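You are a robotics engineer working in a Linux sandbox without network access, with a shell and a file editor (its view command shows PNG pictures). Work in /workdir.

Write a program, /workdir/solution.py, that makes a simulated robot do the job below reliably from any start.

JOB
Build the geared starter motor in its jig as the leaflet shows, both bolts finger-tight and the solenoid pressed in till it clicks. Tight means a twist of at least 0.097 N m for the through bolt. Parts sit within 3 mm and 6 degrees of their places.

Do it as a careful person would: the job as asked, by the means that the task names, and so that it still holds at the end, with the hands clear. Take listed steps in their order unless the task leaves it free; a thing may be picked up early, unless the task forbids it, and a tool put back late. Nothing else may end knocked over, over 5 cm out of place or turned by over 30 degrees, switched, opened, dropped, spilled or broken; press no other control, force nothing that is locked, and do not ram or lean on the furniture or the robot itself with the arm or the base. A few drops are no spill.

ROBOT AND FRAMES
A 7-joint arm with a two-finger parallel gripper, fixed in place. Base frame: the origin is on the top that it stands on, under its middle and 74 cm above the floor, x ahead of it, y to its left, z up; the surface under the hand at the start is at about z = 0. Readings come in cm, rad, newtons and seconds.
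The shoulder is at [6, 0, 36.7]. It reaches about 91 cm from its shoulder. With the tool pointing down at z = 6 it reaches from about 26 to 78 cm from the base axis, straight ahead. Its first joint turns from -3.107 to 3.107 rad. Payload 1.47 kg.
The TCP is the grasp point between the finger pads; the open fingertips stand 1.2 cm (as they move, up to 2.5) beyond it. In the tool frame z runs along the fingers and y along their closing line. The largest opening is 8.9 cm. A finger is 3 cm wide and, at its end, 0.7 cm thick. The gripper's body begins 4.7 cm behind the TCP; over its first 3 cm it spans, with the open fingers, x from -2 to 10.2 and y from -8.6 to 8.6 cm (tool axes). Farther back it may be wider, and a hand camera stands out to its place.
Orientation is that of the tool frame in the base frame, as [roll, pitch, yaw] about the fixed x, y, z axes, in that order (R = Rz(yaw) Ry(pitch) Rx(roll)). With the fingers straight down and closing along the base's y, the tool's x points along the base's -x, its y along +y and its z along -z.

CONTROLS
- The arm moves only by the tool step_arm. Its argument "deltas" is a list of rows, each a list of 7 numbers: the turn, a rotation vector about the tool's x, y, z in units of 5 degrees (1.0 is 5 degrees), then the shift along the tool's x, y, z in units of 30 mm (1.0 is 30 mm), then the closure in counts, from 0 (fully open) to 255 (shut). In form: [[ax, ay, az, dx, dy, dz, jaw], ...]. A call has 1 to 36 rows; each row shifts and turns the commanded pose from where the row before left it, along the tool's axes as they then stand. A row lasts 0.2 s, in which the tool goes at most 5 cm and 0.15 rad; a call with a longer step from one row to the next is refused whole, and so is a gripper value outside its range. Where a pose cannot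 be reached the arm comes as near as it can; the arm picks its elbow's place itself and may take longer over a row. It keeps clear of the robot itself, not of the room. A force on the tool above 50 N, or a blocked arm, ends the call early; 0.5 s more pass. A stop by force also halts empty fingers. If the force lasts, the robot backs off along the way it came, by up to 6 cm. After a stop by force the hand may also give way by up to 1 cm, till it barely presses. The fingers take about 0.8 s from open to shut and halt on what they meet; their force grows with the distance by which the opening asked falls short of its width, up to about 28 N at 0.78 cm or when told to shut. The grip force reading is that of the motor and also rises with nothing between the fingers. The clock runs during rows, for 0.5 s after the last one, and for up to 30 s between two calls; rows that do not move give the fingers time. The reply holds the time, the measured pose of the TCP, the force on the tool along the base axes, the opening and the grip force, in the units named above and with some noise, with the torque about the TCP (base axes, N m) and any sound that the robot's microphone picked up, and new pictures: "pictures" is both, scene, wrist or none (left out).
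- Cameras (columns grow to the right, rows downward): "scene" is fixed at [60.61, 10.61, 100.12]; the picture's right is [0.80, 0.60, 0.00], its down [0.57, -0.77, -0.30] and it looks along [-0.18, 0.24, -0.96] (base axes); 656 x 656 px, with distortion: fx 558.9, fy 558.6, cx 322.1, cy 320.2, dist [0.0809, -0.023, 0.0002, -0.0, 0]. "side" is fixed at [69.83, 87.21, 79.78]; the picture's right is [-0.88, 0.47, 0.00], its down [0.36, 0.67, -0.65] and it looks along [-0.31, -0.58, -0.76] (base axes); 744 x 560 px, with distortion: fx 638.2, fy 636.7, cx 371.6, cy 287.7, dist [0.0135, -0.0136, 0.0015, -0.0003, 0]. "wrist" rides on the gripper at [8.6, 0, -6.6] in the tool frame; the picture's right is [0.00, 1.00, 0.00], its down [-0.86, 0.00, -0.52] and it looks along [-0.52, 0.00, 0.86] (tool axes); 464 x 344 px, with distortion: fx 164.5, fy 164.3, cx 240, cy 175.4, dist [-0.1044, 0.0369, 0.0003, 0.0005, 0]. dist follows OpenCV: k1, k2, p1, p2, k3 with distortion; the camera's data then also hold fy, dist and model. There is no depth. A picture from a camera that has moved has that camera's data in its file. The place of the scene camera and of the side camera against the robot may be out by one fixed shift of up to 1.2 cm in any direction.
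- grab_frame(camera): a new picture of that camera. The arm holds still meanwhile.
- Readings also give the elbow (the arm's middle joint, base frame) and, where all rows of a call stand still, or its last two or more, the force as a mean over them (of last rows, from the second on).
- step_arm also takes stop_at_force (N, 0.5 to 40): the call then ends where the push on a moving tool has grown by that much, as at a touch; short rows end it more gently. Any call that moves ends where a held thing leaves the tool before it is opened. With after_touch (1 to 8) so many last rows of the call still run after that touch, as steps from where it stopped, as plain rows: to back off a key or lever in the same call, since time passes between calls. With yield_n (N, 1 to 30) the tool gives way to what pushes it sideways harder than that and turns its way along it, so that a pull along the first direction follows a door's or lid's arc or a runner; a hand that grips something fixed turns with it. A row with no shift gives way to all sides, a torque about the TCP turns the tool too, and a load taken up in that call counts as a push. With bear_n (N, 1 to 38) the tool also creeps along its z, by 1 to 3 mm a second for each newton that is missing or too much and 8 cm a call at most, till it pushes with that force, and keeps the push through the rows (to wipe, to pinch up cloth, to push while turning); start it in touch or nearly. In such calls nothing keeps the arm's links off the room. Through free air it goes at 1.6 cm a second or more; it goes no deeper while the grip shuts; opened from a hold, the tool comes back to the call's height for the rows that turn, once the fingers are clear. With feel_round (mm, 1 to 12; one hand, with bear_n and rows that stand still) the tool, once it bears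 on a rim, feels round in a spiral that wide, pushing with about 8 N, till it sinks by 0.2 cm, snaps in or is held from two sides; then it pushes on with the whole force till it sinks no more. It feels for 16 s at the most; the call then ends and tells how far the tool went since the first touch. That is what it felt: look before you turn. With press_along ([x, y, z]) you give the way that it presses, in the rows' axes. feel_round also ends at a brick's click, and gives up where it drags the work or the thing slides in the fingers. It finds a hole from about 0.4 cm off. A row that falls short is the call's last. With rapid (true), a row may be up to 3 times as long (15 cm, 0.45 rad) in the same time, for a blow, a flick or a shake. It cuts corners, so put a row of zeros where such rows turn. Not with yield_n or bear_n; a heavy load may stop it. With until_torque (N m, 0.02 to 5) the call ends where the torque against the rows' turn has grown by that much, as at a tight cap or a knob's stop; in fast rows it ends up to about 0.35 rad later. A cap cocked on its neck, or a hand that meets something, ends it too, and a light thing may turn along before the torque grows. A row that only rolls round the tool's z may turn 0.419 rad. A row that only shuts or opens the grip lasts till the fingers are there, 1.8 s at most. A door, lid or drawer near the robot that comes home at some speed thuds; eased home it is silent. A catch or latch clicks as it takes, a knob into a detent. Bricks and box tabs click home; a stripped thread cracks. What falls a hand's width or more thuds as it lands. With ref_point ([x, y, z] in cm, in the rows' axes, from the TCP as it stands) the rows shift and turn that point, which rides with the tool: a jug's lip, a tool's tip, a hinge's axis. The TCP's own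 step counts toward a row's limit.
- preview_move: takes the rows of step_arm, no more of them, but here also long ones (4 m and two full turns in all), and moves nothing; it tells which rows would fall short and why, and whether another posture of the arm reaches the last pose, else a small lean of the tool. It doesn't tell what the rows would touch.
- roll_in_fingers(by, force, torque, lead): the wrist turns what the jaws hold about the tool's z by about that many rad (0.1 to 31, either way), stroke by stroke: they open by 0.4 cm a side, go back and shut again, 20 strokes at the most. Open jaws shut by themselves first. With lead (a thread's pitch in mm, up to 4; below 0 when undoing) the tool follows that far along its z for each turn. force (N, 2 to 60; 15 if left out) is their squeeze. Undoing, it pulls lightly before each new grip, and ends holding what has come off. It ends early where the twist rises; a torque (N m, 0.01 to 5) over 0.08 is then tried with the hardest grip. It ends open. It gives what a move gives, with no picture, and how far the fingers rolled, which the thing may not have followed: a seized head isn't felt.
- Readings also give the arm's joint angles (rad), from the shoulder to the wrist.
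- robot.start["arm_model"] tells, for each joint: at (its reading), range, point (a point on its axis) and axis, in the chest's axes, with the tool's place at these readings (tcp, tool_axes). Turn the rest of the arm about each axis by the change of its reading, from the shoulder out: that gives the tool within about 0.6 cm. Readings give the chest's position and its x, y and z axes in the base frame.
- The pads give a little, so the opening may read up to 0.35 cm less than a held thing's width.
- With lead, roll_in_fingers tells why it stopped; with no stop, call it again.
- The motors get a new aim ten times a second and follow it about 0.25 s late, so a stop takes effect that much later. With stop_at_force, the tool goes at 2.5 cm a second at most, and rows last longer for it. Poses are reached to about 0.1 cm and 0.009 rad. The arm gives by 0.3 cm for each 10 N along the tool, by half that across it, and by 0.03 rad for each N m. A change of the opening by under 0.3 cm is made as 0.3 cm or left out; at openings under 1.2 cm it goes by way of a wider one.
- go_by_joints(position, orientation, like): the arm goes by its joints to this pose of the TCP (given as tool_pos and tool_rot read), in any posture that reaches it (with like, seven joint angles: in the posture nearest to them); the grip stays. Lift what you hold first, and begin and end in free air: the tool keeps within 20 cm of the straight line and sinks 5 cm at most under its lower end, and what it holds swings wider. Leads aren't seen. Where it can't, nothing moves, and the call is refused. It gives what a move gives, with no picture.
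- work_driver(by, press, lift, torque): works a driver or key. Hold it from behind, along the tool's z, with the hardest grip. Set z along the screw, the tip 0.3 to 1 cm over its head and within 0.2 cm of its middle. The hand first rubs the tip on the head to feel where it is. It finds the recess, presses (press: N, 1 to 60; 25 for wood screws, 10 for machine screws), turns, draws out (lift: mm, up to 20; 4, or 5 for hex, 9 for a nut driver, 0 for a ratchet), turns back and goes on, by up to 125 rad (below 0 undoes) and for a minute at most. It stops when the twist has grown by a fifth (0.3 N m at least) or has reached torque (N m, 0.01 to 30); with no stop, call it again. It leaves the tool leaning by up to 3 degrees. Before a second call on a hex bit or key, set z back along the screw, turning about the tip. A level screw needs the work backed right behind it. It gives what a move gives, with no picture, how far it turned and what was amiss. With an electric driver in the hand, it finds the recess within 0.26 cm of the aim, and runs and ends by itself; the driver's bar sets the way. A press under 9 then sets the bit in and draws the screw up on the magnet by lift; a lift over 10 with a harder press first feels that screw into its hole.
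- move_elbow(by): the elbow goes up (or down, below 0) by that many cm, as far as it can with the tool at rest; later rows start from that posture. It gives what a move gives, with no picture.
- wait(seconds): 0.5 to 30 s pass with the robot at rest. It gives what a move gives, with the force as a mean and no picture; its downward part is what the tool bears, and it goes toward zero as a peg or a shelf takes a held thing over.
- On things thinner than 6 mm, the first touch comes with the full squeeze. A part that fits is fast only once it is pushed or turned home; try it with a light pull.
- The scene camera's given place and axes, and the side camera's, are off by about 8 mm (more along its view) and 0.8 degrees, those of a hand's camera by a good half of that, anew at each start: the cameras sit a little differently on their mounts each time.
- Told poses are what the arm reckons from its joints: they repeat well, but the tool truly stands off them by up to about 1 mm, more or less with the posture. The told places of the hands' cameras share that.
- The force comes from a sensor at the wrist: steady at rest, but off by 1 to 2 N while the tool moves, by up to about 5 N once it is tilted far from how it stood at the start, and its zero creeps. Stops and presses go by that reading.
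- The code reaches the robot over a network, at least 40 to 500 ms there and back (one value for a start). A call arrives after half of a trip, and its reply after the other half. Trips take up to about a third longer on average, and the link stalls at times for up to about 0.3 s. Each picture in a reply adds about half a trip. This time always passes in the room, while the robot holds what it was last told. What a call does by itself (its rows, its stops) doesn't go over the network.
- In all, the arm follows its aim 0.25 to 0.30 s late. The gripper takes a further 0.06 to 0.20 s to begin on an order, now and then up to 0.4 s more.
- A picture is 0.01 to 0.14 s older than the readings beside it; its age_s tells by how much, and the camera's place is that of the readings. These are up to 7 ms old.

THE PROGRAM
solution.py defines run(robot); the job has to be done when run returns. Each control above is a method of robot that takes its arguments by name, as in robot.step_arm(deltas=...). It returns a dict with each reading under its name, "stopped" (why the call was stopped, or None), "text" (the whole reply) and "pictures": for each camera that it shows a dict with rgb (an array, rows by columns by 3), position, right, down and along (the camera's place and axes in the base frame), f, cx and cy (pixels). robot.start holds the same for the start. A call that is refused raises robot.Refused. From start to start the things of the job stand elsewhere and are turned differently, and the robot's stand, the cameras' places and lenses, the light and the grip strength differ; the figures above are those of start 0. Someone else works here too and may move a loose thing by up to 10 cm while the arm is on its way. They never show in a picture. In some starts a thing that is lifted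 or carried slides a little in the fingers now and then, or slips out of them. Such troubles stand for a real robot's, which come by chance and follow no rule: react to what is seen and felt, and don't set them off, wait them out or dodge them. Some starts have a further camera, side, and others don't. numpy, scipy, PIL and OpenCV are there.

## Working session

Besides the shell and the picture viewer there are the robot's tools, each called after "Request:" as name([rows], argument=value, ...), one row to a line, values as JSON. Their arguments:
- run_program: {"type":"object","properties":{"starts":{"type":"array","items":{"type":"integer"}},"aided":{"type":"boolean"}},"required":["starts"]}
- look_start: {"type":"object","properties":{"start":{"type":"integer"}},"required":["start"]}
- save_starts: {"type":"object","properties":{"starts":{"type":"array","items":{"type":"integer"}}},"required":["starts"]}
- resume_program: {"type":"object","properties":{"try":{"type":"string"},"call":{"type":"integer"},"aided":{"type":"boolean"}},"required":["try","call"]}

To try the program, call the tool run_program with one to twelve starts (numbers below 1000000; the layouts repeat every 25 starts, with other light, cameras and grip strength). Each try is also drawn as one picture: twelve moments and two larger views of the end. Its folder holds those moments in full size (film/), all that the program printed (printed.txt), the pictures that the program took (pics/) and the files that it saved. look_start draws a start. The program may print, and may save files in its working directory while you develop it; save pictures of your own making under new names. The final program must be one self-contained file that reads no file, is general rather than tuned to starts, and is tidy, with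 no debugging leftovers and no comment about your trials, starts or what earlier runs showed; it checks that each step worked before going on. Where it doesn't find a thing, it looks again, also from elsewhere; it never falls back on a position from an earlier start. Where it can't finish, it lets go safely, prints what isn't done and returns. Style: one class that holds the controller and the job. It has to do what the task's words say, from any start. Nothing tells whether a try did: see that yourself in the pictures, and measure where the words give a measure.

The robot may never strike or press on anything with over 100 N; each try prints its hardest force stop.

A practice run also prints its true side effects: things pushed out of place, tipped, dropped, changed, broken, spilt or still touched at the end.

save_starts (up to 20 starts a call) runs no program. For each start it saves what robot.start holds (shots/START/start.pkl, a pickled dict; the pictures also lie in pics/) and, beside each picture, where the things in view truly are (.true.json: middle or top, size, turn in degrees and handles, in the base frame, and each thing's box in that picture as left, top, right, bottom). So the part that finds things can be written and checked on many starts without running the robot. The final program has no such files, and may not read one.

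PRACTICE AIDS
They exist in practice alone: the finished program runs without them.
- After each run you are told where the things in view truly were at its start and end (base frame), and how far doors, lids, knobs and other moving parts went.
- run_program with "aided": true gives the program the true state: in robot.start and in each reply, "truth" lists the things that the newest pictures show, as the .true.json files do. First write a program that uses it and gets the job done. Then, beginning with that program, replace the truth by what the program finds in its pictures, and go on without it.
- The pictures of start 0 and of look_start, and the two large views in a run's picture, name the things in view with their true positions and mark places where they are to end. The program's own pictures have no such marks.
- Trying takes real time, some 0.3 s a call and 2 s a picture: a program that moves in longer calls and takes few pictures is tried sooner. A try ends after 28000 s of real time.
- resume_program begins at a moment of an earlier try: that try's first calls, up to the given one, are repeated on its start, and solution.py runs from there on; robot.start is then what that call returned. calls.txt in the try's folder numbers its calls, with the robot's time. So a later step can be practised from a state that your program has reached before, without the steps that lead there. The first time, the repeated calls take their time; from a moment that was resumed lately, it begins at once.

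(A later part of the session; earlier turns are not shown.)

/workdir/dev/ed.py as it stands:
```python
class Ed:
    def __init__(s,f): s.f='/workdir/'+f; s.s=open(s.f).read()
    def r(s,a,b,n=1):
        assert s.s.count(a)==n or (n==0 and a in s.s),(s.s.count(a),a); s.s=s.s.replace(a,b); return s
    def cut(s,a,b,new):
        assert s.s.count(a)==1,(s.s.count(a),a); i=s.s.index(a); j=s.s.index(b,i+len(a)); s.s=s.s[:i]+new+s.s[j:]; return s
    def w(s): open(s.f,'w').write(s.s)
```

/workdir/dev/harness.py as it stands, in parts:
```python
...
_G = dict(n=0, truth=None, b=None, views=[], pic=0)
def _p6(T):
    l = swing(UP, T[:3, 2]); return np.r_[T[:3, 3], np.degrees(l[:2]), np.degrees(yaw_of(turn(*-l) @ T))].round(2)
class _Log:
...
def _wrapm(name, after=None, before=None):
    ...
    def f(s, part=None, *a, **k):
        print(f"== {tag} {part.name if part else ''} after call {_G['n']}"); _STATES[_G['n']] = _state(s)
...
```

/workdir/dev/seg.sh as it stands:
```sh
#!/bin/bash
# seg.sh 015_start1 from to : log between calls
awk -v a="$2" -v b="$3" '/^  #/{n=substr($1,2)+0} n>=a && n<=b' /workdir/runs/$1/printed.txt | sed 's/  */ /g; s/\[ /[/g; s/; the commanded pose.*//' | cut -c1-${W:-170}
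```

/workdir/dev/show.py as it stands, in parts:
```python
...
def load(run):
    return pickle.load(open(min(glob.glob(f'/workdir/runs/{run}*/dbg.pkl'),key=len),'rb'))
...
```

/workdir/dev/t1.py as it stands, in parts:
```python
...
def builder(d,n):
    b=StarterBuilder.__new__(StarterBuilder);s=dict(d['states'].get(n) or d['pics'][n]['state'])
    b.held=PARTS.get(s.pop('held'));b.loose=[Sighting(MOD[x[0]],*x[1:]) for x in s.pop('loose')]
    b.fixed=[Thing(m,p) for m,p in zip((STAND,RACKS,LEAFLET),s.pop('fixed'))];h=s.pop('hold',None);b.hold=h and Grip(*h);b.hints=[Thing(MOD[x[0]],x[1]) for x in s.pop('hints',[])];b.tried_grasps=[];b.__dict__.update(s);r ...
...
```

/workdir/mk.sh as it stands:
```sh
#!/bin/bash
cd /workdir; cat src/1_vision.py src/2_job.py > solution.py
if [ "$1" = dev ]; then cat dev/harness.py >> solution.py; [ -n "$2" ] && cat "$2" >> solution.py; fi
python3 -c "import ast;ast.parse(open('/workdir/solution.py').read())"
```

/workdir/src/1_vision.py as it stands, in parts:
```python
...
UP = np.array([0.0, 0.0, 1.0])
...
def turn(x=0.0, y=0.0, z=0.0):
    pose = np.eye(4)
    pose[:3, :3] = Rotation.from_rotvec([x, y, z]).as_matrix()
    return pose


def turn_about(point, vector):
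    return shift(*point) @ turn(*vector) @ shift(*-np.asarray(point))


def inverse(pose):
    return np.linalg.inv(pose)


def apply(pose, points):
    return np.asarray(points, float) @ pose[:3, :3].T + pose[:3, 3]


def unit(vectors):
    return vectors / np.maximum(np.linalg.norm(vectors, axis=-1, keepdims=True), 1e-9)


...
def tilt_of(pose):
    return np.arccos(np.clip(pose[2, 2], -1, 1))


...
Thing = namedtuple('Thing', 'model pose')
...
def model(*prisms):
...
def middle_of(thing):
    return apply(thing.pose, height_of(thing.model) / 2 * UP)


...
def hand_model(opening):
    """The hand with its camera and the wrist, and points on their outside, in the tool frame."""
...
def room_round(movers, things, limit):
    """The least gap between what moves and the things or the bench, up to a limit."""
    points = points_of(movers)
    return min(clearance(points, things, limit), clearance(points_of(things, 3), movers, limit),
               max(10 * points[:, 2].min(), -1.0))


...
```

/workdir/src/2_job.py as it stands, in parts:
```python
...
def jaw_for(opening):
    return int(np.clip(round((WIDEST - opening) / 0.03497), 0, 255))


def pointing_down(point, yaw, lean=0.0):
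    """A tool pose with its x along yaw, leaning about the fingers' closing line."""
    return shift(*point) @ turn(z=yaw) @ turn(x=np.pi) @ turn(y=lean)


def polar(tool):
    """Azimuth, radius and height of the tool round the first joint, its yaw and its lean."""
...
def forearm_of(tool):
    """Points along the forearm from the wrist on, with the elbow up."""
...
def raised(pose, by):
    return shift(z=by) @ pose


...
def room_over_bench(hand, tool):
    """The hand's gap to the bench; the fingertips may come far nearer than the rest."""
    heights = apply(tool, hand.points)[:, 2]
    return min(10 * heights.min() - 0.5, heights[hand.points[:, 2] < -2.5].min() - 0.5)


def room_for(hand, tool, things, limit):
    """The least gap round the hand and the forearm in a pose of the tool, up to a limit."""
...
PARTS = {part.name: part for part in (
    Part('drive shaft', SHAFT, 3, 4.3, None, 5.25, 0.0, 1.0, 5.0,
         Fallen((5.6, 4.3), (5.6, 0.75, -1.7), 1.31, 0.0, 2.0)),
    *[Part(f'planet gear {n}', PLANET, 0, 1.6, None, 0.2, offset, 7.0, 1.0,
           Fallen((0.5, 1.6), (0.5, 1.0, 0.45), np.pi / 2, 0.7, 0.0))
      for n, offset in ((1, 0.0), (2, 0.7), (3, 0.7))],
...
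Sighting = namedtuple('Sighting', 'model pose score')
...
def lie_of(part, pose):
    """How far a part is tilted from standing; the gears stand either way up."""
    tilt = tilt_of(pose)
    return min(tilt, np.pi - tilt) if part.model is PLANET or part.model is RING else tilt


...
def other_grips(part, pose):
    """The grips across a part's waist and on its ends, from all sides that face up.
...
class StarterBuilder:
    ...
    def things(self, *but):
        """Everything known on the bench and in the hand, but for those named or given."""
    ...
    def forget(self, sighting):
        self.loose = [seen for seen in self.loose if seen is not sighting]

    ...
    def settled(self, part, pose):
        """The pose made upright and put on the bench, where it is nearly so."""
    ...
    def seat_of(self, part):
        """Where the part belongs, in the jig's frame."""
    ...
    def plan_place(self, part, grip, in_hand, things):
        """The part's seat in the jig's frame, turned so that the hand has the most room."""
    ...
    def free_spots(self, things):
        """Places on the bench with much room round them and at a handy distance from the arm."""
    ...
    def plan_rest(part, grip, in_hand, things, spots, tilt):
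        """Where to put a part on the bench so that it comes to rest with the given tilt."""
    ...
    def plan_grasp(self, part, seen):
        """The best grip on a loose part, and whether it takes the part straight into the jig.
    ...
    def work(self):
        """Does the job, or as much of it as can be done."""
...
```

```bash
cd /workdir/dev && cat > t_pl2.py <<'E'
from t1 import *
np.set_printoptions(precision=2,suppress=True)
A=[a for a in pickle.load(open('any.pkl','rb')) if a[0]['part']=='solenoid' and a[0]['run'].endswith('9')]
r,f,*_=A[0];d=load(r['run']);b=builder(d,r['views'][0]);P=PARTS[r['part']]
seen=Sighting(P.model,b.settled(P,f[0]),3);T=b.things(seen);spots=b.free_spots(T)
print(apply(inverse(b.jig),spots))
for g in other_grips(P,seen.pose):
    tool=seen.pose@g.tool
    if g.width!=4 or abs(tool[2,1])>.05 or g.opening<5.5: continue
    ih=inverse(g.tool);l=np.arctan2(ih[0,2],-ih[2,2]);hand=hand_model(4.0)
    t=pointing_down((0,0,0),0,l);h=-apply(t@ih,P.model.points)[:,2].min()
    if abs(l)<1.0: print(round(np.degrees(np.arccos(-tool[2,2]))*np.sign(tool[2,0])),round(np.degrees(l)),round(lie_of(P,t@ih),2),ih[:3,3],round(room_over_bench(hand,tool),2),round(room_over_bench(hand,raised(t,h)),2),round(room_for(hand_model(5.6),tool,[],1.5) if 0 else forearm_of(tool)[0,2],1),round(room_round([Thing(hand_model(4.3),tool)],[Thing(*seen[:2])],.1),2))
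E
python3 t_pl2.py | head -70
```

```text
[[-16. -14.   0.]
 [-12. -18.   0.]
 [-16. -18.   0.]
 [-20.  -2.   0.]
 [-20.  -6.   0.]
 [-16. -10.   0.]
 [ -8. -18.   0.]
 [ -4. -18.   0.]]
31 -56 0.0 [ 3.16 -0.    3.3 ] 2.08 -16.26 27.7 0.1
31 -56 0.0 [ 3.16 -0.    3.75] 4.41 -13.76 28.1 0.1
31 -56 0.0 [ 2.46 -0.    3.7 ] 4.73 -19.85 28.4 0.1
31 -56 0.0 [ 3.16 -0.    4.1 ] 4.71 -11.81 28.4 0.1
31 -56 0.0 [ 2.06 -0.    4.05] 5.24 -21.24 28.9 0.1
31 -56 0.0 [ 1.86 -0.    4.25] 5.52 -21.79 29.2 0.1
37 -51 0.0 [ 2.94 -0.    3.6 ] 1.49 -4.48 26.8 0.1
37 -51 0.0 [ 2.94 -0.    4.05] 4.05 -1.62 27.2 0.1
37 -51 0.0 [ 2.24 -0.    4.  ] 4.43 -7.35 27.6 0.1
37 -51 0.0 [ 2.94 -0.    4.4 ] 4.33 -0.39 27.5 0.1
37 -51 0.0 [ 1.84 -0.    4.35] 4.95 -8.22 28.1 0.1
37 -51 0.0 [ 1.64 -0.    4.55] 5.23 -8.5 28.4 0.1
43 -45 0.0 [ 2.69 -0.    3.87] 1.07 0.32 25.7 0.1
43 -45 0.0 [ 2.69 -0.    4.32] 3.67 0.64 26.0 0.1
43 -45 0.0 [ 1.99 -0.    4.27] 4.11 0.11 26.5 0.1
43 -45 0.0 [ 2.69 -0.    4.67] 3.93 0.89 26.3 0.1
43 -45 0.0 [ 1.59 -0.    4.62] 4.63 0.07 27.0 0.1
43 -45 0.0 [ 1.39 -0.    4.82] 4.92 0.07 27.3 0.1
48 -39 0.0 [ 2.41 -0.    4.12] 0.84 1.57 24.4 0.1
48 -39 0.0 [ 2.41 -0.    4.57] 3.11 1.92 24.7 0.1
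48 -39 0.0 [ 1.71 -0.    4.52] 3.6 1.43 25.1 0.1
48 -39 0.0 [ 2.41 -0.    4.92] 3.34 2.19 24.9 0.1
48 -39 0.0 [ 1.31 -0.    4.87] 4.13 1.45 25.7 0.1
48 -39 0.0 [ 1.11 -0.    5.07] 4.41 1.48 26.0 0.1
54 -34 0.0 [ 2.11 -0.    4.35] 0.8 2.83 22.8 0.1
54 -34 0.0 [ 2.11 -0.    4.8 ] 2.01 3.21 23.1 0.1
54 -34 0.0 [ 1.41 -0.    4.75] 2.54 2.78 23.6 0.1
54 -34 0.0 [ 2.11 -0.    5.15] 2.21 3.5 23.3 0.1
54 -34 0.0 [ 1.01 -0.    5.1 ] 3.07 2.84 24.1 0.1
54 -34 0.0 [ 0.81 -0.    5.3 ] 3.35 2.9 24.4 0.1
59 -28 0.0 [ 1.79 -0.    4.54] 0.67 4.1 21.0 0.1
59 -28 0.0 [ 1.79 -0.    4.99] 0.9 4.5 21.3 0.1
59 -28 0.0 [ 1.09 -0.    4.94] 1.48 4.12 21.8 0.1
59 -28 0.0 [ 1.79 -0.    5.34] 1.08 4.81 21.5 0.1
59 -28 0.0 [ 0.69 -0.    5.29] 2.0 4.24 22.4 0.1
59 -28 0.0 [ 0.49 -0.    5.49] 2.28 4.33 22.6 0.1
-59 28 0.0 [-1.79 -0.    4.54] -39.92 5.92 21.0 -1.0
-59 28 0.0 [-1.79 -0.    4.99] -37.63 6.32 21.3 -1.0
-59 28 0.0 [-1.09 -0.    4.94] -31.86 5.94 21.8 -1.0
-59 28 0.0 [-1.79 -0.    5.34] -35.86 6.63 21.5 -1.0
-59 28 0.0 [-0.69 -0.    5.29] -26.63 6.06 22.4 -1.0
-59 28 0.0 [-0.49 -0.    5.49] -23.89 6.15 22.6 -1.0
-54 34 0.0 [-2.11 -0.    4.35] -28.42 5.6 22.8 -1.0
-54 34 0.0 [-2.11 -0.    4.8 ] -25.77 5.97 23.1 -1.0
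-54 34 0.0 [-1.41 -0.    4.75] -20.41 5.54 23.6 -1.0
-54 34 0.0 [-2.11 -0.    5.15] -23.7 6.26 23.3 -1.0
-54 34 0.0 [-1.01 -0.    5.1 ] -15.12 5.61 24.1 -1.0
-54 34 0.0 [-0.81 -0.    5.3 ] -12.32 5.67 24.4 -1.0
-48 39 0.0 [-2.41 -0.    4.12] -16.46 5.25 24.4 -1.0
-48 39 0.0 [-2.41 -0.    4.57] -13.46 5.6 24.7 -1.0
-48 39 0.0 [-1.71 -0.    4.52] -8.57 5.12 25.1 -1.0
-48 39 0.0 [-2.41 -0.    4.92] -11.13 5.87 24.9 -1.0
-48 39 0.0 [-1.31 -0.    4.87] -3.26 5.14 25.7 -1.0
-48 39 0.0 [-1.11 -0.    5.07] -0.49 5.16 26.0 0.07
-43 45 0.0 [-2.69 -0.    3.87] -4.14 4.89 25.7 -1.0
-43 45 0.0 [-2.69  0.    4.32] -0.82 5.21 26.0 -0.32
-43 45 0.0 [-1.99  0.    4.27] -0.1 4.68 26.5 0.1
-43 45 0.0 [-2.69 -0.    4.67] -0.27 5.46 26.3 0.1
-43 45 0.0 [-1.59 -0.    4.62] 0.43 4.64 27.0 0.1
-43 45 0.0 [-1.39  0.    4.82] 0.72 4.64 27.3 0.1
-37 51 0.0 [-2.94 -0.    3.6 ] 0.39 4.07 26.8 0.1
-37 51 0.0 [-2.94 -0.    4.05] 0.75 4.35 27.2 0.1
```

```bash
cd /workdir/dev && cat > t_pl.py <<'E'
from t1 import *
cv2.setNumThreads(1)
from multiprocessing import Pool
def chain(b,P,pose):
    o=''
    for step in range(4):
        seen=Sighting(P.model,pose,3);b.loose.append(seen)
        try: g,direct=b.plan_grasp(P,seen)
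        except Trouble as e: return o+'NONE'
        b.forget(seen)
        tool=seen.pose@g.tool;ih=inverse(g.tool);T=b.things()
        o+=f"{'u' if g.usual else 'w' if g.width==P.fallen.waist[1] else 'e'}{np.degrees(np.arccos(-tool[2,2].clip(-1,1)))*np.sign(tool[2,0]):.0f}"
        if direct: return o+f" in{np.degrees(np.arctan2(ih[0,2],-ih[2,2])):.0f}/{b.plan_place(P,g,ih,T).short}"
        G=b.plan_rest(P,g,ih,T,b.free_spots(T),0) or b.plan_rest(P,g,ih,T,b.free_spots(T),P.fallen.tilt);l=lie_of(P,G.pose);o+=f" rest{np.degrees(l):.0f}>"
        want=0 if l<P.fallen.rights else P.fallen.tilt
        m=middle_of(Thing(P.model,G.pose));ax=G.pose[:3,2]
        if tilt_of(G.pose)>l and not want: want=np.pi
        pose=turn_about(m,unit(np.cross(UP,ax))*(want-tilt_of(G.pose)))@G.pose
        pose=b.settled(P,raised(pose,-apply(pose,P.model.points)[:,2].min()))
    return o+'LOOP'
def prep(b,P):
    for q in PARTS.values():
        if q is P: break
        b.built[q.name]=b.seat_of(q)
        if q.model is not P.model: b.loose=[s for s in b.loose if s.model is not q.model]
def job(a):
    r,f,*_=a;d=load(r['run']);b=builder(d,r['views'][0]);P=PARTS[r['part']];t=time.time()
    pose=b.settled(P,f[0]);b.loose=[s for s in b.loose if np.linalg.norm(middle_of(s)-middle_of(Thing(P.model,pose)))>1]
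    prep(b,P)
    return r,chain(b,P,pose),time.time()-t
if __name__=='__main__':
    A=[a for a in pickle.load(open('any.pkl','rb')) if a[3]<1 and (a[0]['t']['tilt']>2 or a[0]['t']['foot_top_z'][0]>.5) or a[4]>175 and 'brush' in a[0]['part']];by={}
    A=[a for a in A if len(sys.argv)<2 or any(x in a[0]['part'] for x in sys.argv[1:])]
    for r,o,dt in Pool(2).map(job,A,1): by.setdefault(r['part'].rstrip(' 123'),[]).append(f"s{r['run'][9:]} t{r['t']['tilt']} {o} {dt:.0f}s|")
    for k,v in by.items(): print(k,*v)
E
time OMP_NUM_THREADS=1 OPENBLAS_NUM_THREADS=1 python3 t_pl.py
```

```text
drive shaft s10 t75 w25 in-51/2.0 1s| s13 t75 w23 in-56/2.0 3s| s5 t75 w-24 in51/2.0 6s| s6 t87 w37 in-51/2.0 1s| s7 t75 e47 rest90>w36 in-39/1.5 6s| s9 t78 w36 in-39/2.0 2s|
planet gear s10 t90 w14 rest37>u0 in0/0.0 3s| s10 t0 NONE 24s| s13 t0 u0 in0/0.0 1s| s13 t64 NONE 5s| s13 t180 u30 in30/0.0 0s| s3 t0 u6 in6/0.0 2s| s3 t0 u6 in6/0.0 4s| s5 t90 NONE 2s| s5 t0 u-0 in0/0.0 2s| s7 t90 w36 rest39>u-0 in0/0.0 3s| s7 t180 u12 in12/0.0 2s|
armature s10 t0 u-0 in0/0.0 1s| s13 t90 NONE 0s| s3 t90 w33 in-62/0.0 3s| s4 t90 e-11 rest90>w-28 in62/0.0 5s| s5 t90 w33 in-62/0.0 3s| s6 t13 u-14 in-0/0.0 2s| s7 t90 e-34 rest90>w28 in-62/0.0 4s| s9 t90 e11 rest90>w-28 in62/0.0 6s|
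field casing s10 t90 w39 rest3>u-0 in0/0.0 14s| s13 t90 w-11 rest14>u0 in0/0.0 11s| s4 t90 w33 rest8>u0 in0/0.0 9s| s6 t90 e-17 rest90>w-34 rest0>u-0 in-0/0.0 13s| s7 t90 w28 rest11>u0 in0/0.0 15s| s9 t90 e-45 rest90>w-34 rest0>u0 in-0/0.0 12s|
through bolt s10 t17 u16 in0/0.0 0s| s10 t84 e-6 rest90>w-31 in56/3.5 6s| s13 t86 e-4 rest90>w43 in-45/3.0 7s| s3 t90 e-0 rest90>e-2 rest90>w60 in-28/2.5 9s| s3 t88 e-6 rest90>w60 in-28/2.5 4s| s4 t56 w-24 in51/3.5 8s| s5 t88 NONE 1s| s7 t92 w-17 rest87>w-31 in56/3.5 6s| s9 t88 e6 rest90>w37 in-51/3.5 5s| s9 t88 e-17 rest90>w37 in-51/3.5 5s|
solenoid s10 t90 w22 rest90>w-28 rest0>u-0 in0/0.0 25s| s13 t0 u-0 in0/0.0 0s| s4 t90 w-19 rest90>w-28 rest0>u-0 in0/0.0 21s| s5 t143 w42 rest90>w-28 rest0>u-0 in0/0.0 29s| s6 t0 u0 in-0/0.0 0s| s9 t90 w36 rest90>w-28 rest0>u0 in-0/0.0 13s|
ring gear s13 t90 w46 rest14>u0 in0/0.0 3s|
gear shield s13 t0 u12 in12/0.0 1s| s4 t16 u-16 in0/0.0 0s| s6 t180 w58 rest79>u0 in0/0.0 28s| s7 t180 w57 rest79>u0 in0/0.0 21s|
end cover s13 t180 NONE 0s| s3 t180 w56 rest73>u-0 in0/0.0 5s| s7 t43 NONE 0s| s9 t3 u3 in-0/0.0 0s|
brush plate s5 t5 u-5 in-0/0.0 0s| s6 t0 w-39 rest76>u-0 in0/0.0 29s|
real	3m23.324s
user	6m17.166s
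sys	0m0.683s
```

```bash
cd /workdir && cat > dev/x_drop2.py <<'E'

# dev only: lets go of some parts in the carry, to practise the recovery
_P = dict(default=0.35)
class _Dropper:
    def __init__(s, r, b): s.r = r; s.b = b; s.start = r.start; s.Refused = r.Refused; s.rng = None; s.plan = {}
    def __getattr__(s, n): return getattr(s.r, n)
    def step_arm(s, deltas, **k):
        b = s.b
        if b.held and not k and len(deltas) > 3 and b.held.name not in s.plan and _G.get('placing'):
            s.rng = s.rng or np.random.default_rng(int(abs(b.jig[0, 3]) * 1e4))
            s.plan[b.held.name] = 1
            if s.rng.random() < _P.get(b.held.name.rstrip(' 123'), _P['default']):
                i = int(s.rng.integers(0, len(deltas))); jaw = jaw_for(b.opening + 2.5)
                print('!! DROPPING', b.held.name, 'call', _G['n'] + 1, 'row', i, 'of', len(deltas))
                s.r.step_arm(deltas=[r if j < i else r[:6] + [jaw] for j, r in enumerate(deltas)][:i + 3] + [[0] * 6 + [jaw]] * 2)
                o = s.r.step_arm(deltas=[[0] * 6 + [255]] * 2); o['stopped'] = 'left'
                return o
        return s.r.step_arm(deltas=deltas, **k)
_wrapm('place', before=lambda *a: _G.update(placing=1)); _wrapm('pick', before=lambda *a: _G.update(placing=0))
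def _main(b):
    b.robot = _Dropper(b.robot, b); b.work()
E
cat > dev/sum.sh <<'E'
#!/bin/bash
# sum.sh 015 016 ... : short digest of runs
for r in "$@"; do for d in /workdir/runs/${r}*; do echo "### $(basename $d) $(grep -oE '#[0-9]+ t[0-9]+' $d/printed.txt | tail -1)"
grep -E "^!!|^Stopped|^The |^== (set_down)|REFUSED|heard: [^st]|left the|Error|passed its limit|^  File.*in [a-z]" $d/printed.txt | sed 's/  */ /g; s/ step delt=[0-9]*//; s/ F \[[^]]*\] Tz [^ ]*//; s/; the commanded pose.*//; s/!! TROUBLE in/!!/; s/ after call//; s/the held thing left the tool/LEFT/; s/^!! //; s/\[ /[/g; s/ \]/]/g' | awk '{k=($1=="GRASP")?"G":$0} k!=p{print} {p=k}' | cut -c1-${W:-150} | head -${N:-40}
echo "probes $(awk '/^== place/{n=0} /stop=8/{n++} /GAP/{printf "%d%s ",n,($2>.2||$2<-.2)?"("$2")":""}' $d/printed.txt)"
done; done
E
PYTHONPATH=dev python3 - <<'E'
from ed import Ed
Ed('dev/harness.py').r("print('!! TROUBLE in', name, ':', e)","print('!! TROUBLE in', name, _G['n'], ':', e)").r("polar(seen.pose @ r[0].tool).round(2), 'w', r[0].width, 'in', r[1], _p6(turn(x=np.pi) @ inverse(r[0].tool))[4]))","_G['n'], 'u' * r[0].usual, 'lean', round(np.degrees(np.arccos(-(seen.pose @ r[0].tool)[2, 2].clip(-1, 1))) * np.sign((seen.pose @ r[0].tool)[2, 0])), 'w', r[0].width, 'in', r[1], round(_p6(turn(x=np.pi) @ inverse(r[0].tool))[4])))").w()
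E
./mk.sh dev dev/x_drop2.py
```

```text
(no output)
```

Request:
run_program(starts=[3,4,6,9], aided=true)

```text
start 3: the program ran to its end; ended at 344 s after 170 calls; force stops 0; side effects: none; picture: runs/021_start3/film.png
truly, at the start (base frame, cm): drive shaft middle [27.8, -25.8, 3.5], turned 162.0 degrees; planet gear middle [38.4, -62.6, 0.5], turned 106.0 degrees; planet gear middle [34.5, -30.0, 0.5], turned 118.0 degrees; planet gear middle [16.3, -25.5, 0.5], turned -30.0 degrees; ring gear middle [35.1, -40.4, 1.2], turned -29.0 degrees; gear shield middle [30.8, -68.4, 0.7], turned -100.0 degrees; armature middle [14.7, -19.0, 7.6], turned 90.0 degrees; field casing middle [11.2, -54.3, 4.1], turned -76.0 degrees; brush plate middle [34.5, -53.4, 0.7], turned -154.0 degrees; end cover middle [17.0, -70.1, 1.6], turned 162.0 degrees; through bolt middle [24.2, -9.5, 6.3], turned 90.0 degrees; through bolt middle [17.8, -9.5, 6.3], turned 90.0 degrees; solenoid middle [30.3, -19.0, 7.9], turned 90.0 degrees
truly, at the end (base frame, cm): ring gear middle [20.0, -36.0, 7.2], turned -87.0 degrees; gear shield middle [20.0, -35.9, 8.8], turned -99.0 degrees; armature middle [20.0, -35.9, 11.9], turned -165.0 degrees; field casing middle [11.2, -54.3, 4.1], turned -76.0 degrees; brush plate middle [34.5, -53.4, 0.7], turned -154.0 degrees; end cover middle [17.0, -70.1, 1.6], turned 162.0 degrees; through bolt middle [24.2, -9.5, 6.3], turned 90.0 degrees; through bolt middle [17.8, -9.5, 6.3], turned 90.0 degrees; solenoid middle [30.3, -19.0, 7.9], turned 90.0 degrees; scrap tray middle [18.5, 26.0, 1.8], turned 90.0 degrees

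start 4: the program ran to its end; ended at 1304 s after 405 calls; force stops 0; side effects: none; picture: runs/021_start4/film.png
truly, at the start (base frame, cm): drive shaft middle [55.1, 1.4, 3.5], turned 134.0 degrees; planet gear middle [35.6, -6.2, 0.5], turned 166.0 degrees; planet gear middle [33.3, -21.9, 0.5], turned 122.0 degrees; planet gear middle [76.5, -12.1, 0.5], turned -51.0 degrees; ring gear middle [60.1, -11.4, 1.2], turned 71.0 degrees; gear shield middle [67.8, -16.6, 0.7], turned 84.0 degrees; armature middle [27.4, -6.6, 7.6], turned 135.0 degrees; field casing middle [50.5, -31.1, 4.1], turned 85.0 degrees; brush plate middle [67.4, -33.3, 0.7], turned -86.0 degrees; end cover middle [58.5, -45.4, 1.6], turned 56.0 degrees; through bolt middle [27.4, 6.9, 6.3], turned 135.0 degrees; through bolt middle [22.8, 2.3, 6.3], turned 135.0 degrees; solenoid middle [38.4, 4.4, 7.9], turned 135.0 degrees; leaflet middle [27.2, -37.3, 13.3], turned 129.0 degrees
truly, at the end (base frame, cm): field casing middle [43.2, -14.8, 10.1], turned 101.0 degrees; brush plate middle [43.1, -14.9, 14.8], turned -134.0 degrees; end cover middle [43.1, -14.9, 16.1], turned 134.0 degrees; through bolt middle [46.0, -17.7, 11.3], turned 139.0 degrees; through bolt middle [40.3, -12.0, 11.3], turned 86.0 degrees; solenoid middle [47.1, -10.9, 8.5], turned 134.0 degrees; leaflet middle [27.2, -37.3, 13.3], turned 129.0 degrees

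start 6: the program ran to its end; ended at 2236 s after 839 calls; force stops 0; side effects: none; picture: runs/021_start6/film.png
truly, at the start (base frame, cm): drive shaft middle [35.8, 13.5, 3.5], turned 81.0 degrees; planet gear middle [34.8, 4.6, 0.5], turned 90.0 degrees; planet gear middle [30.4, 1.4, 0.5], turned -142.0 degrees; planet gear middle [52.5, 38.2, 0.5], turned 66.0 degrees; ring gear middle [25.9, 11.3, 1.2], turned 34.0 degrees; gear shield middle [52.9, 13.7, 0.7], turned -42.0 degrees; armature middle [24.7, 46.0, 7.6], turned 90.0 degrees; field casing middle [19.5, 1.0, 4.1], turned 51.0 degrees; brush plate middle [48.1, 29.6, 0.7], turned 101.0 degrees; end cover middle [39.1, -5.7, 1.6], turned 179.0 degrees; through bolt middle [34.2, 55.5, 6.3], turned 90.0 degrees; through bolt middle [27.8, 55.5, 6.3], turned 90.0 degrees; solenoid middle [40.3, 46.0, 7.9], turned 90.0 degrees
truly, at the end (base frame, cm): field casing middle [30.1, 29.0, 10.1], turned -52.0 degrees; brush plate middle [30.1, 29.1, 14.9], turned 180.0 degrees; end cover middle [30.1, 29.1, 16.1], turned -90.0 degrees; through bolt middle [34.2, 55.6, 6.3], turned 89.0 degrees; through bolt middle [23.9, 78.5, 0.5], turned 44.0 degrees; solenoid middle [40.3, 46.0, 7.9], turned 90.0 degrees; leaflet middle [8.7, 39.5, 13.3], turned 95.0 degrees

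start 9: the program ran to its end; ended at 684 s after 250 calls; force stops 0; side effects: none; picture: runs/021_start9/film.png
truly, at the start (base frame, cm): drive shaft middle [44.1, 39.3, 3.5], turned -168.0 degrees; planet gear middle [21.4, 43.3, 0.5], turned 147.0 degrees; planet gear middle [16.5, 23.1, 0.5], turned -12.0 degrees; planet gear middle [35.2, -4.7, 0.5], turned -34.0 degrees; ring gear middle [40.8, 17.7, 1.2], turned 153.0 degrees; gear shield middle [42.3, 7.3, 0.7], turned 75.0 degrees; armature middle [19.7, 51.0, 7.6], turned 90.0 degrees; field casing middle [23.5, 19.5, 4.1], turned -97.0 degrees; brush plate middle [33.1, 6.4, 0.7], turned 77.0 degrees; end cover middle [20.5, 5.9, 1.6], turned -76.0 degrees; through bolt middle [29.2, 60.5, 6.3], turned 90.0 degrees; through bolt middle [22.8, 60.5, 6.3], turned 90.0 degrees; solenoid middle [35.3, 51.0, 7.9], turned 90.0 degrees; leaflet middle [2.4, 44.8, 13.3], turned 87.0 degrees
truly, at the end (base frame, cm): drive shaft middle [25.0, 34.0, 4.5], turned -31.0 degrees; planet gear middle [23.7, 34.1, 7.5], turned -151.0 degrees; planet gear middle [25.7, 35.2, 7.5], turned -41.0 degrees; planet gear middle [30.1, 32.2, 1.3], turned -134.0 degrees; ring gear middle [40.8, 17.7, 1.2], turned 153.0 degrees; gear shield middle [42.3, 7.3, 0.7], turned 75.0 degrees; armature middle [19.7, 51.0, 7.6], turned 90.0 degrees; field casing middle [23.5, 19.5, 4.1], turned -97.0 degrees; brush plate middle [33.1, 6.4, 0.7], turned 77.0 degrees; end cover middle [20.5, 5.9, 1.6], turned -76.0 degrees; through bolt middle [29.2, 60.5, 6.3], turned 90.0 degrees; through bolt middle [22.8, 60.5, 6.3], turned 90.0 degrees; solenoid middle [35.3, 51.0, 7.9], turned 90.0 degrees; leaflet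 middle [2.4, 44.8, 13.3], turned 87.0 degrees
```

```bash
cd /workdir; N=45 dev/sum.sh 021
```

```text
### 021_start3 #170 t343
DROPPING armature call 122 row 2 of 9
place 123 : the arm was stopped on its way
INSPECT 136 at [-8.5 16.9 2.] tilt 92 err [-0.1 0.1 0.] 90
GRASP 139 lean 38 w 4.0 in True -56
SLID armature call 151 [0.02 -0.07 -0.02] tilt 2 0
inspect 164 : the arm was stopped on its way
recover 167 : the hand does not come up
recover 170 : the hand does not come up
Stopped, as the hand does not come up. Not done: the field casing is not in its place; the brush plate is not in its place; the end cover is not in it
probes 1 1 1 1 1 1 1 
### 021_start4 #405 t1304
DROPPING planet gear 1 call 47 row 3 of 8
place 48 : the arm was stopped on its way
INSPECT 60 at [1.6 11.8 0.5] tilt 0 err [-0.1 0. 0.] 0
 #129 t305.4 p [67.69, -16.66, 9.0] w 0.0 22.7 e 51 stopped in row 7: LEFT
pick 129 : the gear shield did not come up
INSPECT 140 False [-2. -3. 7.] (array([-18.9, -16.3, 0.7]), 0)
INSPECT 148 at [-18.9 -16.2 0.7] tilt 0 err [-0.1 -0.1 0.] 0
DROPPING gear shield call 157 row 0 of 12
place 158 : the arm was stopped on its way
INSPECT 169 False [-2. -3. 7.] (array([-19. , -16.4, 0.7]), 0)
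INSPECT 177 at [-18.9 -16.3 0.7] tilt 0 err [-0.1 -0.1 -0.] 0
see_held 263 : the through bolt 1 is not seen in the fingers
== set_down through bolt 1 264
see_held 265 : the through bolt 1 is not seen in the fingers
INSPECT 280 at [26.5 2.1 6.3] tilt 1 err [-0. -0.1 0.] 1
DROPPING through bolt 2 call 306 row 10 of 17
place 307 : the arm was stopped on its way
INSPECT 318 at [7.8 -13.7 0.3] tilt 87 err [-0. -0.1 -0.1] 88
GRASP 318 lean -31 w 0.6 in True 56
The starter motor is built.
probes 1 1 1 1 1 1 1 2 1 1(-0.23) 1 2(0.42) 2(3.44) 1 
### 021_start6 #839 t2235
DROPPING planet gear 1 call 51 row 12 of 13
place 52 : the arm was stopped on its way
INSPECT 64 False [-45. 9. 1.] (array([-27.6, -0.5, 0.5]), 0)
INSPECT 70 False [-24. -5. 0.] (array([-27.6, -0.5, 0.5]), 0)
INSPECT 76 True [1. -1. 8.] (array([1.2, -0.6, 7.5]), 0)
DROPPING planet gear 2 call 85 row 2 of 18
place 86 : the arm was stopped on its way
INSPECT 98 at [-27.3 -0.4 0.5] tilt 0 err [0. -0. 0.] 0
DROPPING armature call 167 row 5 of 9
place 168 : the arm was stopped on its way
INSPECT 180 at [11.3 4.9 2.] tilt 92 err [0.1 0.1 0.] 90
GRASP 182 lean 23 w 4.4 in False 0
pick 189 : the fingers did not close on the armature
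INSPECT 202 at [10.4 5.3 2.] tilt 91 err [0.1 0. 0.] 90
GRASP 202 lean -6 w 4.4 in False 0
pick 209 : the fingers did not close on the armature
INSPECT 222 at [10.5 5.6 2.] tilt 91 err [0.1 0.1 0.] 90
GRASP 222 lean 23 w 4.4 in False 0
 #229 t580.7 p [24.36, 38.51, 5.94] w 0.0 22.6 e 58 stopped in row 2: LEFT
pick 230 : the fingers did not close on the armature
INSPECT 243 at [11.6 6.6 2.] tilt 91 err [0.1 0. 0.] 90
GRASP 243 lean -1 w 4.4 in False 0
pick 251 : the fingers did not close on the armature
INSPECT 265 at [11.8 7.2 2.] tilt 91 err [0.1 0. 0.] 90
GRASP 265 lean 28 w 4.4 in False 0
== set_down armature 274
SLID armature call 275 [-0.06 -0.39 0.] tilt 90 91
INSPECT 292 at [-21.2 -18. 2.] tilt 91 err [-0. -0. 0.] 90
GRASP 292 lean -29 w 4.0 in True 62
DROPPING field casing call 320 row 14 of 17
place 321 : the arm was stopped on its way
INSPECT 333 at [-9.9 -1.2 4.6] tilt 169 err [0. 0. 0.] 170
GRASP 336 lean 61 w 6.2 in False -129
== set_down field casing 344
INSPECT 362 at [-20.1 -17.7 3.1] tilt 90 err [0. 0. -0.] 90
GRASP 362 lean -34 w 6.2 in False 56
== set_down field casing 370
INSPECT 388 at [-19.3 -18. 4.1] tilt 0 err [0.1 0. -0.] 0
DROPPING brush plate call 413 row 10 of 15
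place 414 : the arm was stopped on its way
INSPECT 426 at [3.7 -16.6 0.6] tilt 180 err [-1.4 3.2 -0.] 0
GRASP 429 lean -39 w 6.15 in False 141
== set_down brush plate 437
INSPECT 456 at [-20.2 -17.8 0.6] tilt 0 err [-0. 0. -0.] 0
SLID through bolt 1 call 498 [0.25 0.07 0.43] tilt 4 0
probes 1 1 1 1 1 1 2 1 1 26(0.41) 1(0.29) 1 1 34(0.39) 6 1 1 
### 021_start9 #250 t683
 #34 t72.4 p [44.06, 39.32, 12.86] w 0.0 15.4 e 58 stopped in row 7: LEFT
pick 34 : the drive shaft did not come up
INSPECT 47 False [-26. 11. 1.] (array([5.2, -19. , 3.5]), 0)
INSPECT 55 at [5.1 -19. 3.5] tilt 0 err [-0. -0. -0.] 0
DROPPING planet gear 1 call 96 row 16 of 20
place 97 : the arm was stopped on its way
INSPECT 109 at [-2.4 -5.4 3.7] tilt 55 err [0.3 -0.6 2.3] 0
plan_grasp 109 : the hand cannot get at the planet gear 1
plan_grasp 111 : the hand cannot get at the planet gear 1
plan_grasp 124 : the hand cannot get at the planet gear 2
plan_grasp 126 : the hand cannot get at the planet gear 2
DROPPING planet gear 2 call 133 row 1 of 20
place 134 : the arm was stopped on its way
INSPECT 145 at [10.8 11.7 0.5] tilt 0 err [-0. 0.1 0.] 180
GRASP 145 lean 0 w 1.6 in False 0
plan_grasp 148 : the hand cannot get at the planet gear 2
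GRASP 148 lean 0 w 1.6 in False 0
== set_down planet gear 2 154
set_down 157 : the planet gear 2 has slipped
INSPECT 170 at [-0.6 -18.4 0.5] tilt 0 err [-0. -0. 0.] 180
plan_grasp 172 : the hand cannot get at the planet gear 2
plan_grasp 185 : the hand cannot get at the planet gear 3
pick 185 : no planet gear 3 is seen where the hand gets at it
INSPECT 198 False [43. -10. 1.] (array([1.2, -0.7, 7.5]), 0)
INSPECT 204 at [-2.5 -5.3 3.6] tilt 56 err [0.2 -0.6 2.3] 0
plan_grasp 204 : the hand cannot get at the planet gear 3
pick 204 : no planet gear 3 is seen where the hand gets at it
INSPECT 216 at [-2.4 -5.4 3.6] tilt 54 err [0.3 -0.6 2.3] 0
plan_grasp 216 : the hand cannot get at the planet gear 3
pick 216 : no planet gear 3 is seen where the hand gets at it
INSPECT 227 at [-2.4 -5.3 3.5] tilt 53 err [0.2 -0.6 2.2] 0
plan_grasp 227 : the hand cannot get at the planet gear 3
pick 227 : no planet gear 3 is seen where the hand gets at it
INSPECT 240 at [-2.3 -5.3 3.5] tilt 54 err [0.2 -0.5 2.2] 0
plan_grasp 240 : the hand cannot get at the planet gear 3
pick 240 : no planet gear 3 is seen where the hand gets at it
search 242 : the arm was stopped on its way
search 244 : the arm was stopped on its way
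recover 247 : the hand does not come up
recover 250 : the hand does not come up
Stopped, as the hand does not come up. Not done: the planet gear 3 is not in its place; the ring gear is not in its place; the gear shield is not in i
probes 9 1 1 
```

```bash
cd /workdir && dev/seg.sh 021_start3 140 170 | cut -c1-330; echo; dev/seg.sh 021_start9 240 246 | cut -c1-400
```

```text
 #140 t285.3 step delt=9 p [5.66, -43.96, 11.36] F [-2.6, 1.2, -0.8] Tz 0.26 w 5.62 0.0 e 59
 #141 t286.6 move by=30 p [5.65, -43.92, 11.41] F [-2.3, 1.1, -0.7] Tz 0.23 w 5.62 0.1 e 60 out of reach, approached as far as the arm can: row 1
 #142 t287.4 step delt=1 pict=wrist p [5.64, -43.94, 11.41] F [-2.3, 1.1, -0.7] Tz 0.23 w 5.62 0.0 e 60
 fit armature 0.63 [3.52 -49.3 2.16 -91.36 -6.17 93.86] d [0.01 -0.02 -0. ] truth [3.2, -44.5, 2.0] foot -0.4 yaw -175.0 tilt 90
!! GRASP 142 lean 43 w 4.0 in True -51
 #143 t292.1 step delt=3 p [5.69, -43.77, 11.31] F [-2.3, 1.4, -0.6] Tz 0.26 w 5.62 0.1 e 59
 #144 t295.7 step delt=15 stop=5 p [3.8, -43.88, 4.37] F [-2.5, 1.5, -0.6] Tz 0.29 w 5.62 0.1 e 52
 #145 t296.5 step delt=1 pict=wrist p [3.79, -43.89, 4.4] F [-2.6, 1.6, -0.7] Tz 0.3 w 5.62 0.2 e 52
 fit armature 0.62 [3.57 -49.32 2.11 -91.27 -7.35 94.6 ] d [0.05 -0.02 -0.05] truth [3.2, -44.5, 2.0] foot -0.4 yaw -175.0 tilt 90
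 #146 t298.0 step delt=2 p [3.77, -43.89, 4.41] F [-3.2, 1.5, -0.1] Tz 0.29 w 4.0 28.2 e 52
 #147 t298.8 step delt=1 pict=wrist p [3.77, -43.89, 4.41] F [-3.3, 1.5, -0.2] Tz 0.28 w 4.0 27.8 e 52
 fit armature 0.67 [3.56 -49.33 2.11 -91.23 -7.66 94.77] d [0.08 -0.01 -0.02] truth [3.2, -44.5, 2.0] foot -0.5 yaw -175.0 tilt 90
 #148 t300.6 step delt=6 p [3.84, -43.82, 10.37] F [-2.4, 1.5, -5.5] Tz 0.27 w 4.0 28.4 e 58
== place armature after call 148
 #149 t304.8 step delt=17 p [20.61, -38.46, 16.86] F [1.4, -2.8, -3.3] Tz 0.06 w 4.0 28.2 e 52
 #150 t305.9 move by=30 p [20.68, -38.43, 16.9] F [1.0, -2.9, -3.1] Tz 0.0 w 4.0 27.8 e 54 out of reach, approached as far as the arm can: row 1
 #151 t306.7 step delt=1 pict=wrist p [20.68, -38.44, 16.89] F [0.8, -2.8, -3.3] Tz 0.0 w 4.0 27.6 e 54
!! SLID armature call 151 [0.02 -0.07 -0.02] tilt 2 0
 fit armature 0.87 [20.04 -35.98 11.54 -0.44 -0.15 89.68] d [0.02 0.02 -0.01] truth [20.1, -36.0, 16.4] foot 11.5 yaw -165.0 tilt 2
 fit armature 0.80 [20.12 -36.26 11.36 0.51 -0.04 89.5 ] d [0.02 0.11 0.02] truth [20.1, -36.0, 16.4] foot 11.5 yaw -165.0 tilt 2
 in hand [2.53 0.11 -5.35 1.27 -51.17 165.32]
 #152 t308.0 step delt=2 p [20.73, -38.52, 15.49] F [1.0, -2.6, -3.3] Tz 0.03 w 4.0 28.0 e 53
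 #153 t312.3 step delt=18 stop=8 p [20.65, -38.47, 12.34] F [0.9, -2.7, -1.9] Tz 0.0 w 4.0 28.3 e 51 stopped in row 18
 GAP 0.01 off [-0.04 0.04]
 #154 t313.7 step delt=2 p [20.65, -38.47, 12.33] F [1.1, -3.1, 1.6] Tz 0.0 w 4.85 0.0 e 51
 #155 t315.9 step delt=8 p [20.65, -38.47, 12.34] F [1.1, -3.0, 1.5] Tz 0.01 w 4.85 0.0 e 51
 #156 t318.5 step delt=10 p [20.7, -38.46, 21.27] F [1.2, -3.0, 1.3] Tz 0.02 w 4.85 0.0 e 55
 #157 t321.9 step delt=10 p [20.06, -35.99, 21.74] F [0.2, -0.4, 0.1] Tz -0.01 w 8.84 0.1 e 66
 #158 t322.7 step delt=1 pict=wrist p [20.05, -36.02, 21.74] F [0.2, -0.5, 0.2] Tz -0.01 w 8.84 0.0 e 66
 fit jig 0.94 [20.02 -36.03 0.04 0. 0. 89.87] d [-0.01 -0.02 0.05] 
 fit armature 0.80 [19.95 -35.85 7.01 0.41 0.34 89.87] d [-0.06 0.18 -0.04] truth [20.0, -35.9, 11.9] foot 7.0 yaw -165.0 tilt 0
 SEEN armature [0.18 0.06 6.96 0.34 -0.41 -0. ] 0.8
== search field casing after call 158
 #159 t326.6 step delt=12 p [14.64, -22.45, 38.01] F [0.2, -0.5, 0.1] Tz 0.0 w 8.84 0.1 e 60
 #160 grab_frame {'camera': 'scene'}
 #161 grab_frame {'camera': 'side'}
 #162 t335.3 step delt=15 p [26.96, -4.68, 30.67] F [-0.2, -0.3, 0.0] Tz -0.01 w 8.84 0.0 e 50
 #163 t336.2 move by=30 p [26.95, -4.73, 30.7] F [-0.1, -0.4, 0.0] Tz -0.01 w 8.84 0.0 e 50 out of reach, approached as far as the arm can: row 1
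 #164 t338.9 step delt=14 p [25.37, 5.57, 26.93] F [-0.3, -0.4, -0.2] Tz -0.01 w 8.84 0.1 e 37 out of reach, approached as far as the arm can: row 8 (row 8: the arm would
!! TROUBLE in inspect 164 : the arm was stopped on its way
Trying again, as the arm was stopped on its way.
== recover after call 164
 #165 t339.6 step delt=2 p [25.38, 5.56, 27.05] F [-0.3, -0.4, -0.2] Tz -0.01 w 8.84 0.1 e 37 out of reach, approached as far as the arm can: row 1 (row 1: the arm would 
 #166 t340.4 step delt=2 p [25.38, 5.56, 27.04] F [-0.3, -0.5, 0.0] Tz -0.01 w 8.84 0.1 e 37 out of reach, approached as far as the arm can: row 1 (row 1: the arm would m
 #167 t341.2 step delt=2 p [25.38, 5.56, 27.04] F [-0.3, -0.4, -0.2] Tz -0.01 w 8.84 0.0 e 37 out of reach, approached as far as the arm can: row 1 (row 1: the arm would 
!! TROUBLE in recover 167 : the hand does not come up
== recover after call 167
 #168 t342.0 step delt=2 p [25.38, 5.56, 27.04] F [-0.2, -0.4, 0.0] Tz -0.01 w 8.84 0.1 e 37 out of reach, approached as far as the arm can: row 1 (row 1: the arm would m
 #169 t342.8 step delt=2 p [25.38, 5.56, 27.04] F [-0.3, -0.4, -0.2] Tz -0.01 w 8.84 0.0 e 37 out of reach, approached as far as the arm can: row 1 (row 1: the arm would 
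 #170 t343.6 step delt=2 p [25.38, 5.56, 27.04] F [-0.2, -0.3, -0.1] Tz 0.0 w 8.84 0.0 e 37 out of reach, approached as far as the arm can: row 1 (row 1: the arm would me
!! TROUBLE in recover 170 : the hand does not come up
Stopped, as the hand does not come up. Not done: the field casing is not in its place; the brush plate is not in its place; the end cover is not in its place; the through
END cpu 51
 

 #240 t661.1 step delt=1 pict=wrist p [31.36, 31.73, 15.81] F [0.1, 0.0, 0.1] Tz -0.02 w 8.88 0.1 e 64
!! INSPECT 240 at [-2.3 -5.3 3.5] tilt 54 err [0.2 -0.5 2.2] 0
== pick planet gear 3 after call 240
!! TROUBLE in plan_grasp 240 : the hand cannot get at the planet gear 3
!! TROUBLE in pick 240 : no planet gear 3 is seen where the hand gets at it
Trying again, as no planet gear 3 is seen where the hand gets at it.
== recover after call 240
 #241 t673.7 step delt=5 p [31.27, 31.67, 19.92] F [-0.2, -0.1, 0.0] Tz -0.03 w 8.88 0.0 e 65
== search planet gear 3 after call 241
 #242 t676.3 step delt=10 p [25.41, 27.9, 27.13] F [-0.1, -0.2, 0.2] Tz -0.02 w 8.88 0.1 e 61 out of reach, approached as far as the arm can: row 9 (row 9: the arm would 
!! TROUBLE in search 242 : the arm was stopped on its way
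Trying again, as the arm was stopped on its way.
== recover after call 242
 #243 t677.4 step delt=2 p [25.42, 27.86, 28.2] F [0.0, 0.0, 0.0] Tz -0.02 w 8.88 0.0 e 61
== search planet gear 3 after call 243
 #244 t678.5 step delt=13 p [25.42, 27.86, 28.17] F [0.2, -0.1, 0.2] Tz -0.01 w 8.88 0.1 e 61 out of reach, approached as far as the arm can: row 2 (row 2: the arm would 
!! TROUBLE in search 244 : the arm was stopped on its way
Trying again, as the arm was stopped on its way.
== recover after call 244
 #245 t679.4 step delt=2 p [25.42, 27.86, 28.17] F [0.0, -0.1, 0.0] Tz -0.02 w 8.88 0.2 e 61 out of reach, approached as far as the arm can: row 1 (row 1: the arm would m
 #246 t680.3 step delt=2 p [25.42, 27.86, 28.17] F [0.1, -0.1, 0.1] Tz -0.02 w 8.88 0.1 e 61 out of reach, approached as far as the arm can: row 1 (row 1: the arm would m
```

```bash
cd /workdir && N=145 dev/sum.sh 021_start6 | tail -n +46
```

```text
SLID through bolt 1 call 498 [0.25 0.07 0.43] tilt 4 0
see_held 498 : the through bolt 1 is not seen in the fingers
== set_down through bolt 1 499
SLID through bolt 1 call 500 [0.24 0.05 0.44] tilt 4 0
see_held 500 : the through bolt 1 is not seen in the fingers
INSPECT 565 at [26.4 2.3 6.3] tilt 2 err [0.1 -0.1 0.] 2
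SLID through bolt 1 call 575 [-0.14 0.12 0.17] tilt 1 0
SLID through bolt 1 call 577 [1.18 0.1 0.44] tilt 5 0
see_held 577 : the through bolt 1 is not seen in the fingers
== set_down through bolt 1 578
SLID through bolt 1 call 579 [1.19 0.1 0.49] tilt 5 0
INSPECT 597 at [28.3 2.5 6.2] tilt 8 err [0. 0. -0.] 8
SLID through bolt 1 call 609 [0.27 -0.1 0.44] tilt 4 0
see_held 609 : the through bolt 1 is not seen in the fingers
== set_down through bolt 1 610
SLID through bolt 1 call 611 [0.29 -0.1 0.39] tilt 4 0
INSPECT 627 at [49.4 6.4 0.6] tilt 89 err [-0. 0. 0.1] 88
plan_grasp 627 : the hand cannot get at the through bolt 1
plan_grasp 629 : the hand cannot get at the through bolt 1
see_held 637 : the through bolt 1 is not seen in the fingers
== set_down through bolt 1 638
see_held 639 : the through bolt 1 is not seen in the fingers
INSPECT 655 at [26.5 -4.2 6.3] tilt 1 err [0. -0.1 0.] 1
SLID through bolt 1 call 667 [0.33 -0.07 0.42] tilt 4 0
see_held 667 : the through bolt 1 is not seen in the fingers
== set_down through bolt 1 668
SLID through bolt 1 call 669 [0.34 -0.07 0.39] tilt 4 0
see_held 669 : the through bolt 1 is not seen in the fingers
INSPECT 751 at [26.5 -4.1 6.3] tilt 2 err [0.1 -0. 0.] 2
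see_held 761 : the through bolt 1 is not seen in the fingers
== set_down through bolt 1 762
see_held 763 : the through bolt 1 is not seen in the fingers
INSPECT 788 at [26.5 -4.1 6.3] tilt 2 err [0.1 -0. 0.] 2
SLID through bolt 1 call 800 [0.26 -0. 0.43] tilt 4 0
SLID through bolt 1 call 802 [0.01 -0.06 0.02] tilt 2 0
see_held 802 : the through bolt 1 is not seen in the fingers
== set_down through bolt 1 803
SLID through bolt 1 call 804 [0.06 -0.02 0.03] tilt 2 0
see_held 804 : the through bolt 1 is not seen in the fingers
INSPECT 820 at [26.3 -4.2 6.3] tilt 0 err [0.1 0. 0.] 0
see_held 830 : the through bolt 1 is not seen in the fingers
== set_down through bolt 1 831
see_held 832 : the through bolt 1 is not seen in the fingers
Stopped, as the through bolt 1 could not be put in. Not done: the through bolt 1 is not in its place; the through bolt 2 is not in its place; the sole
probes 1 1 1 1 1 1 2 1 1 26(0.41) 1(0.29) 1 1 34(0.39) 6 1 1 
```

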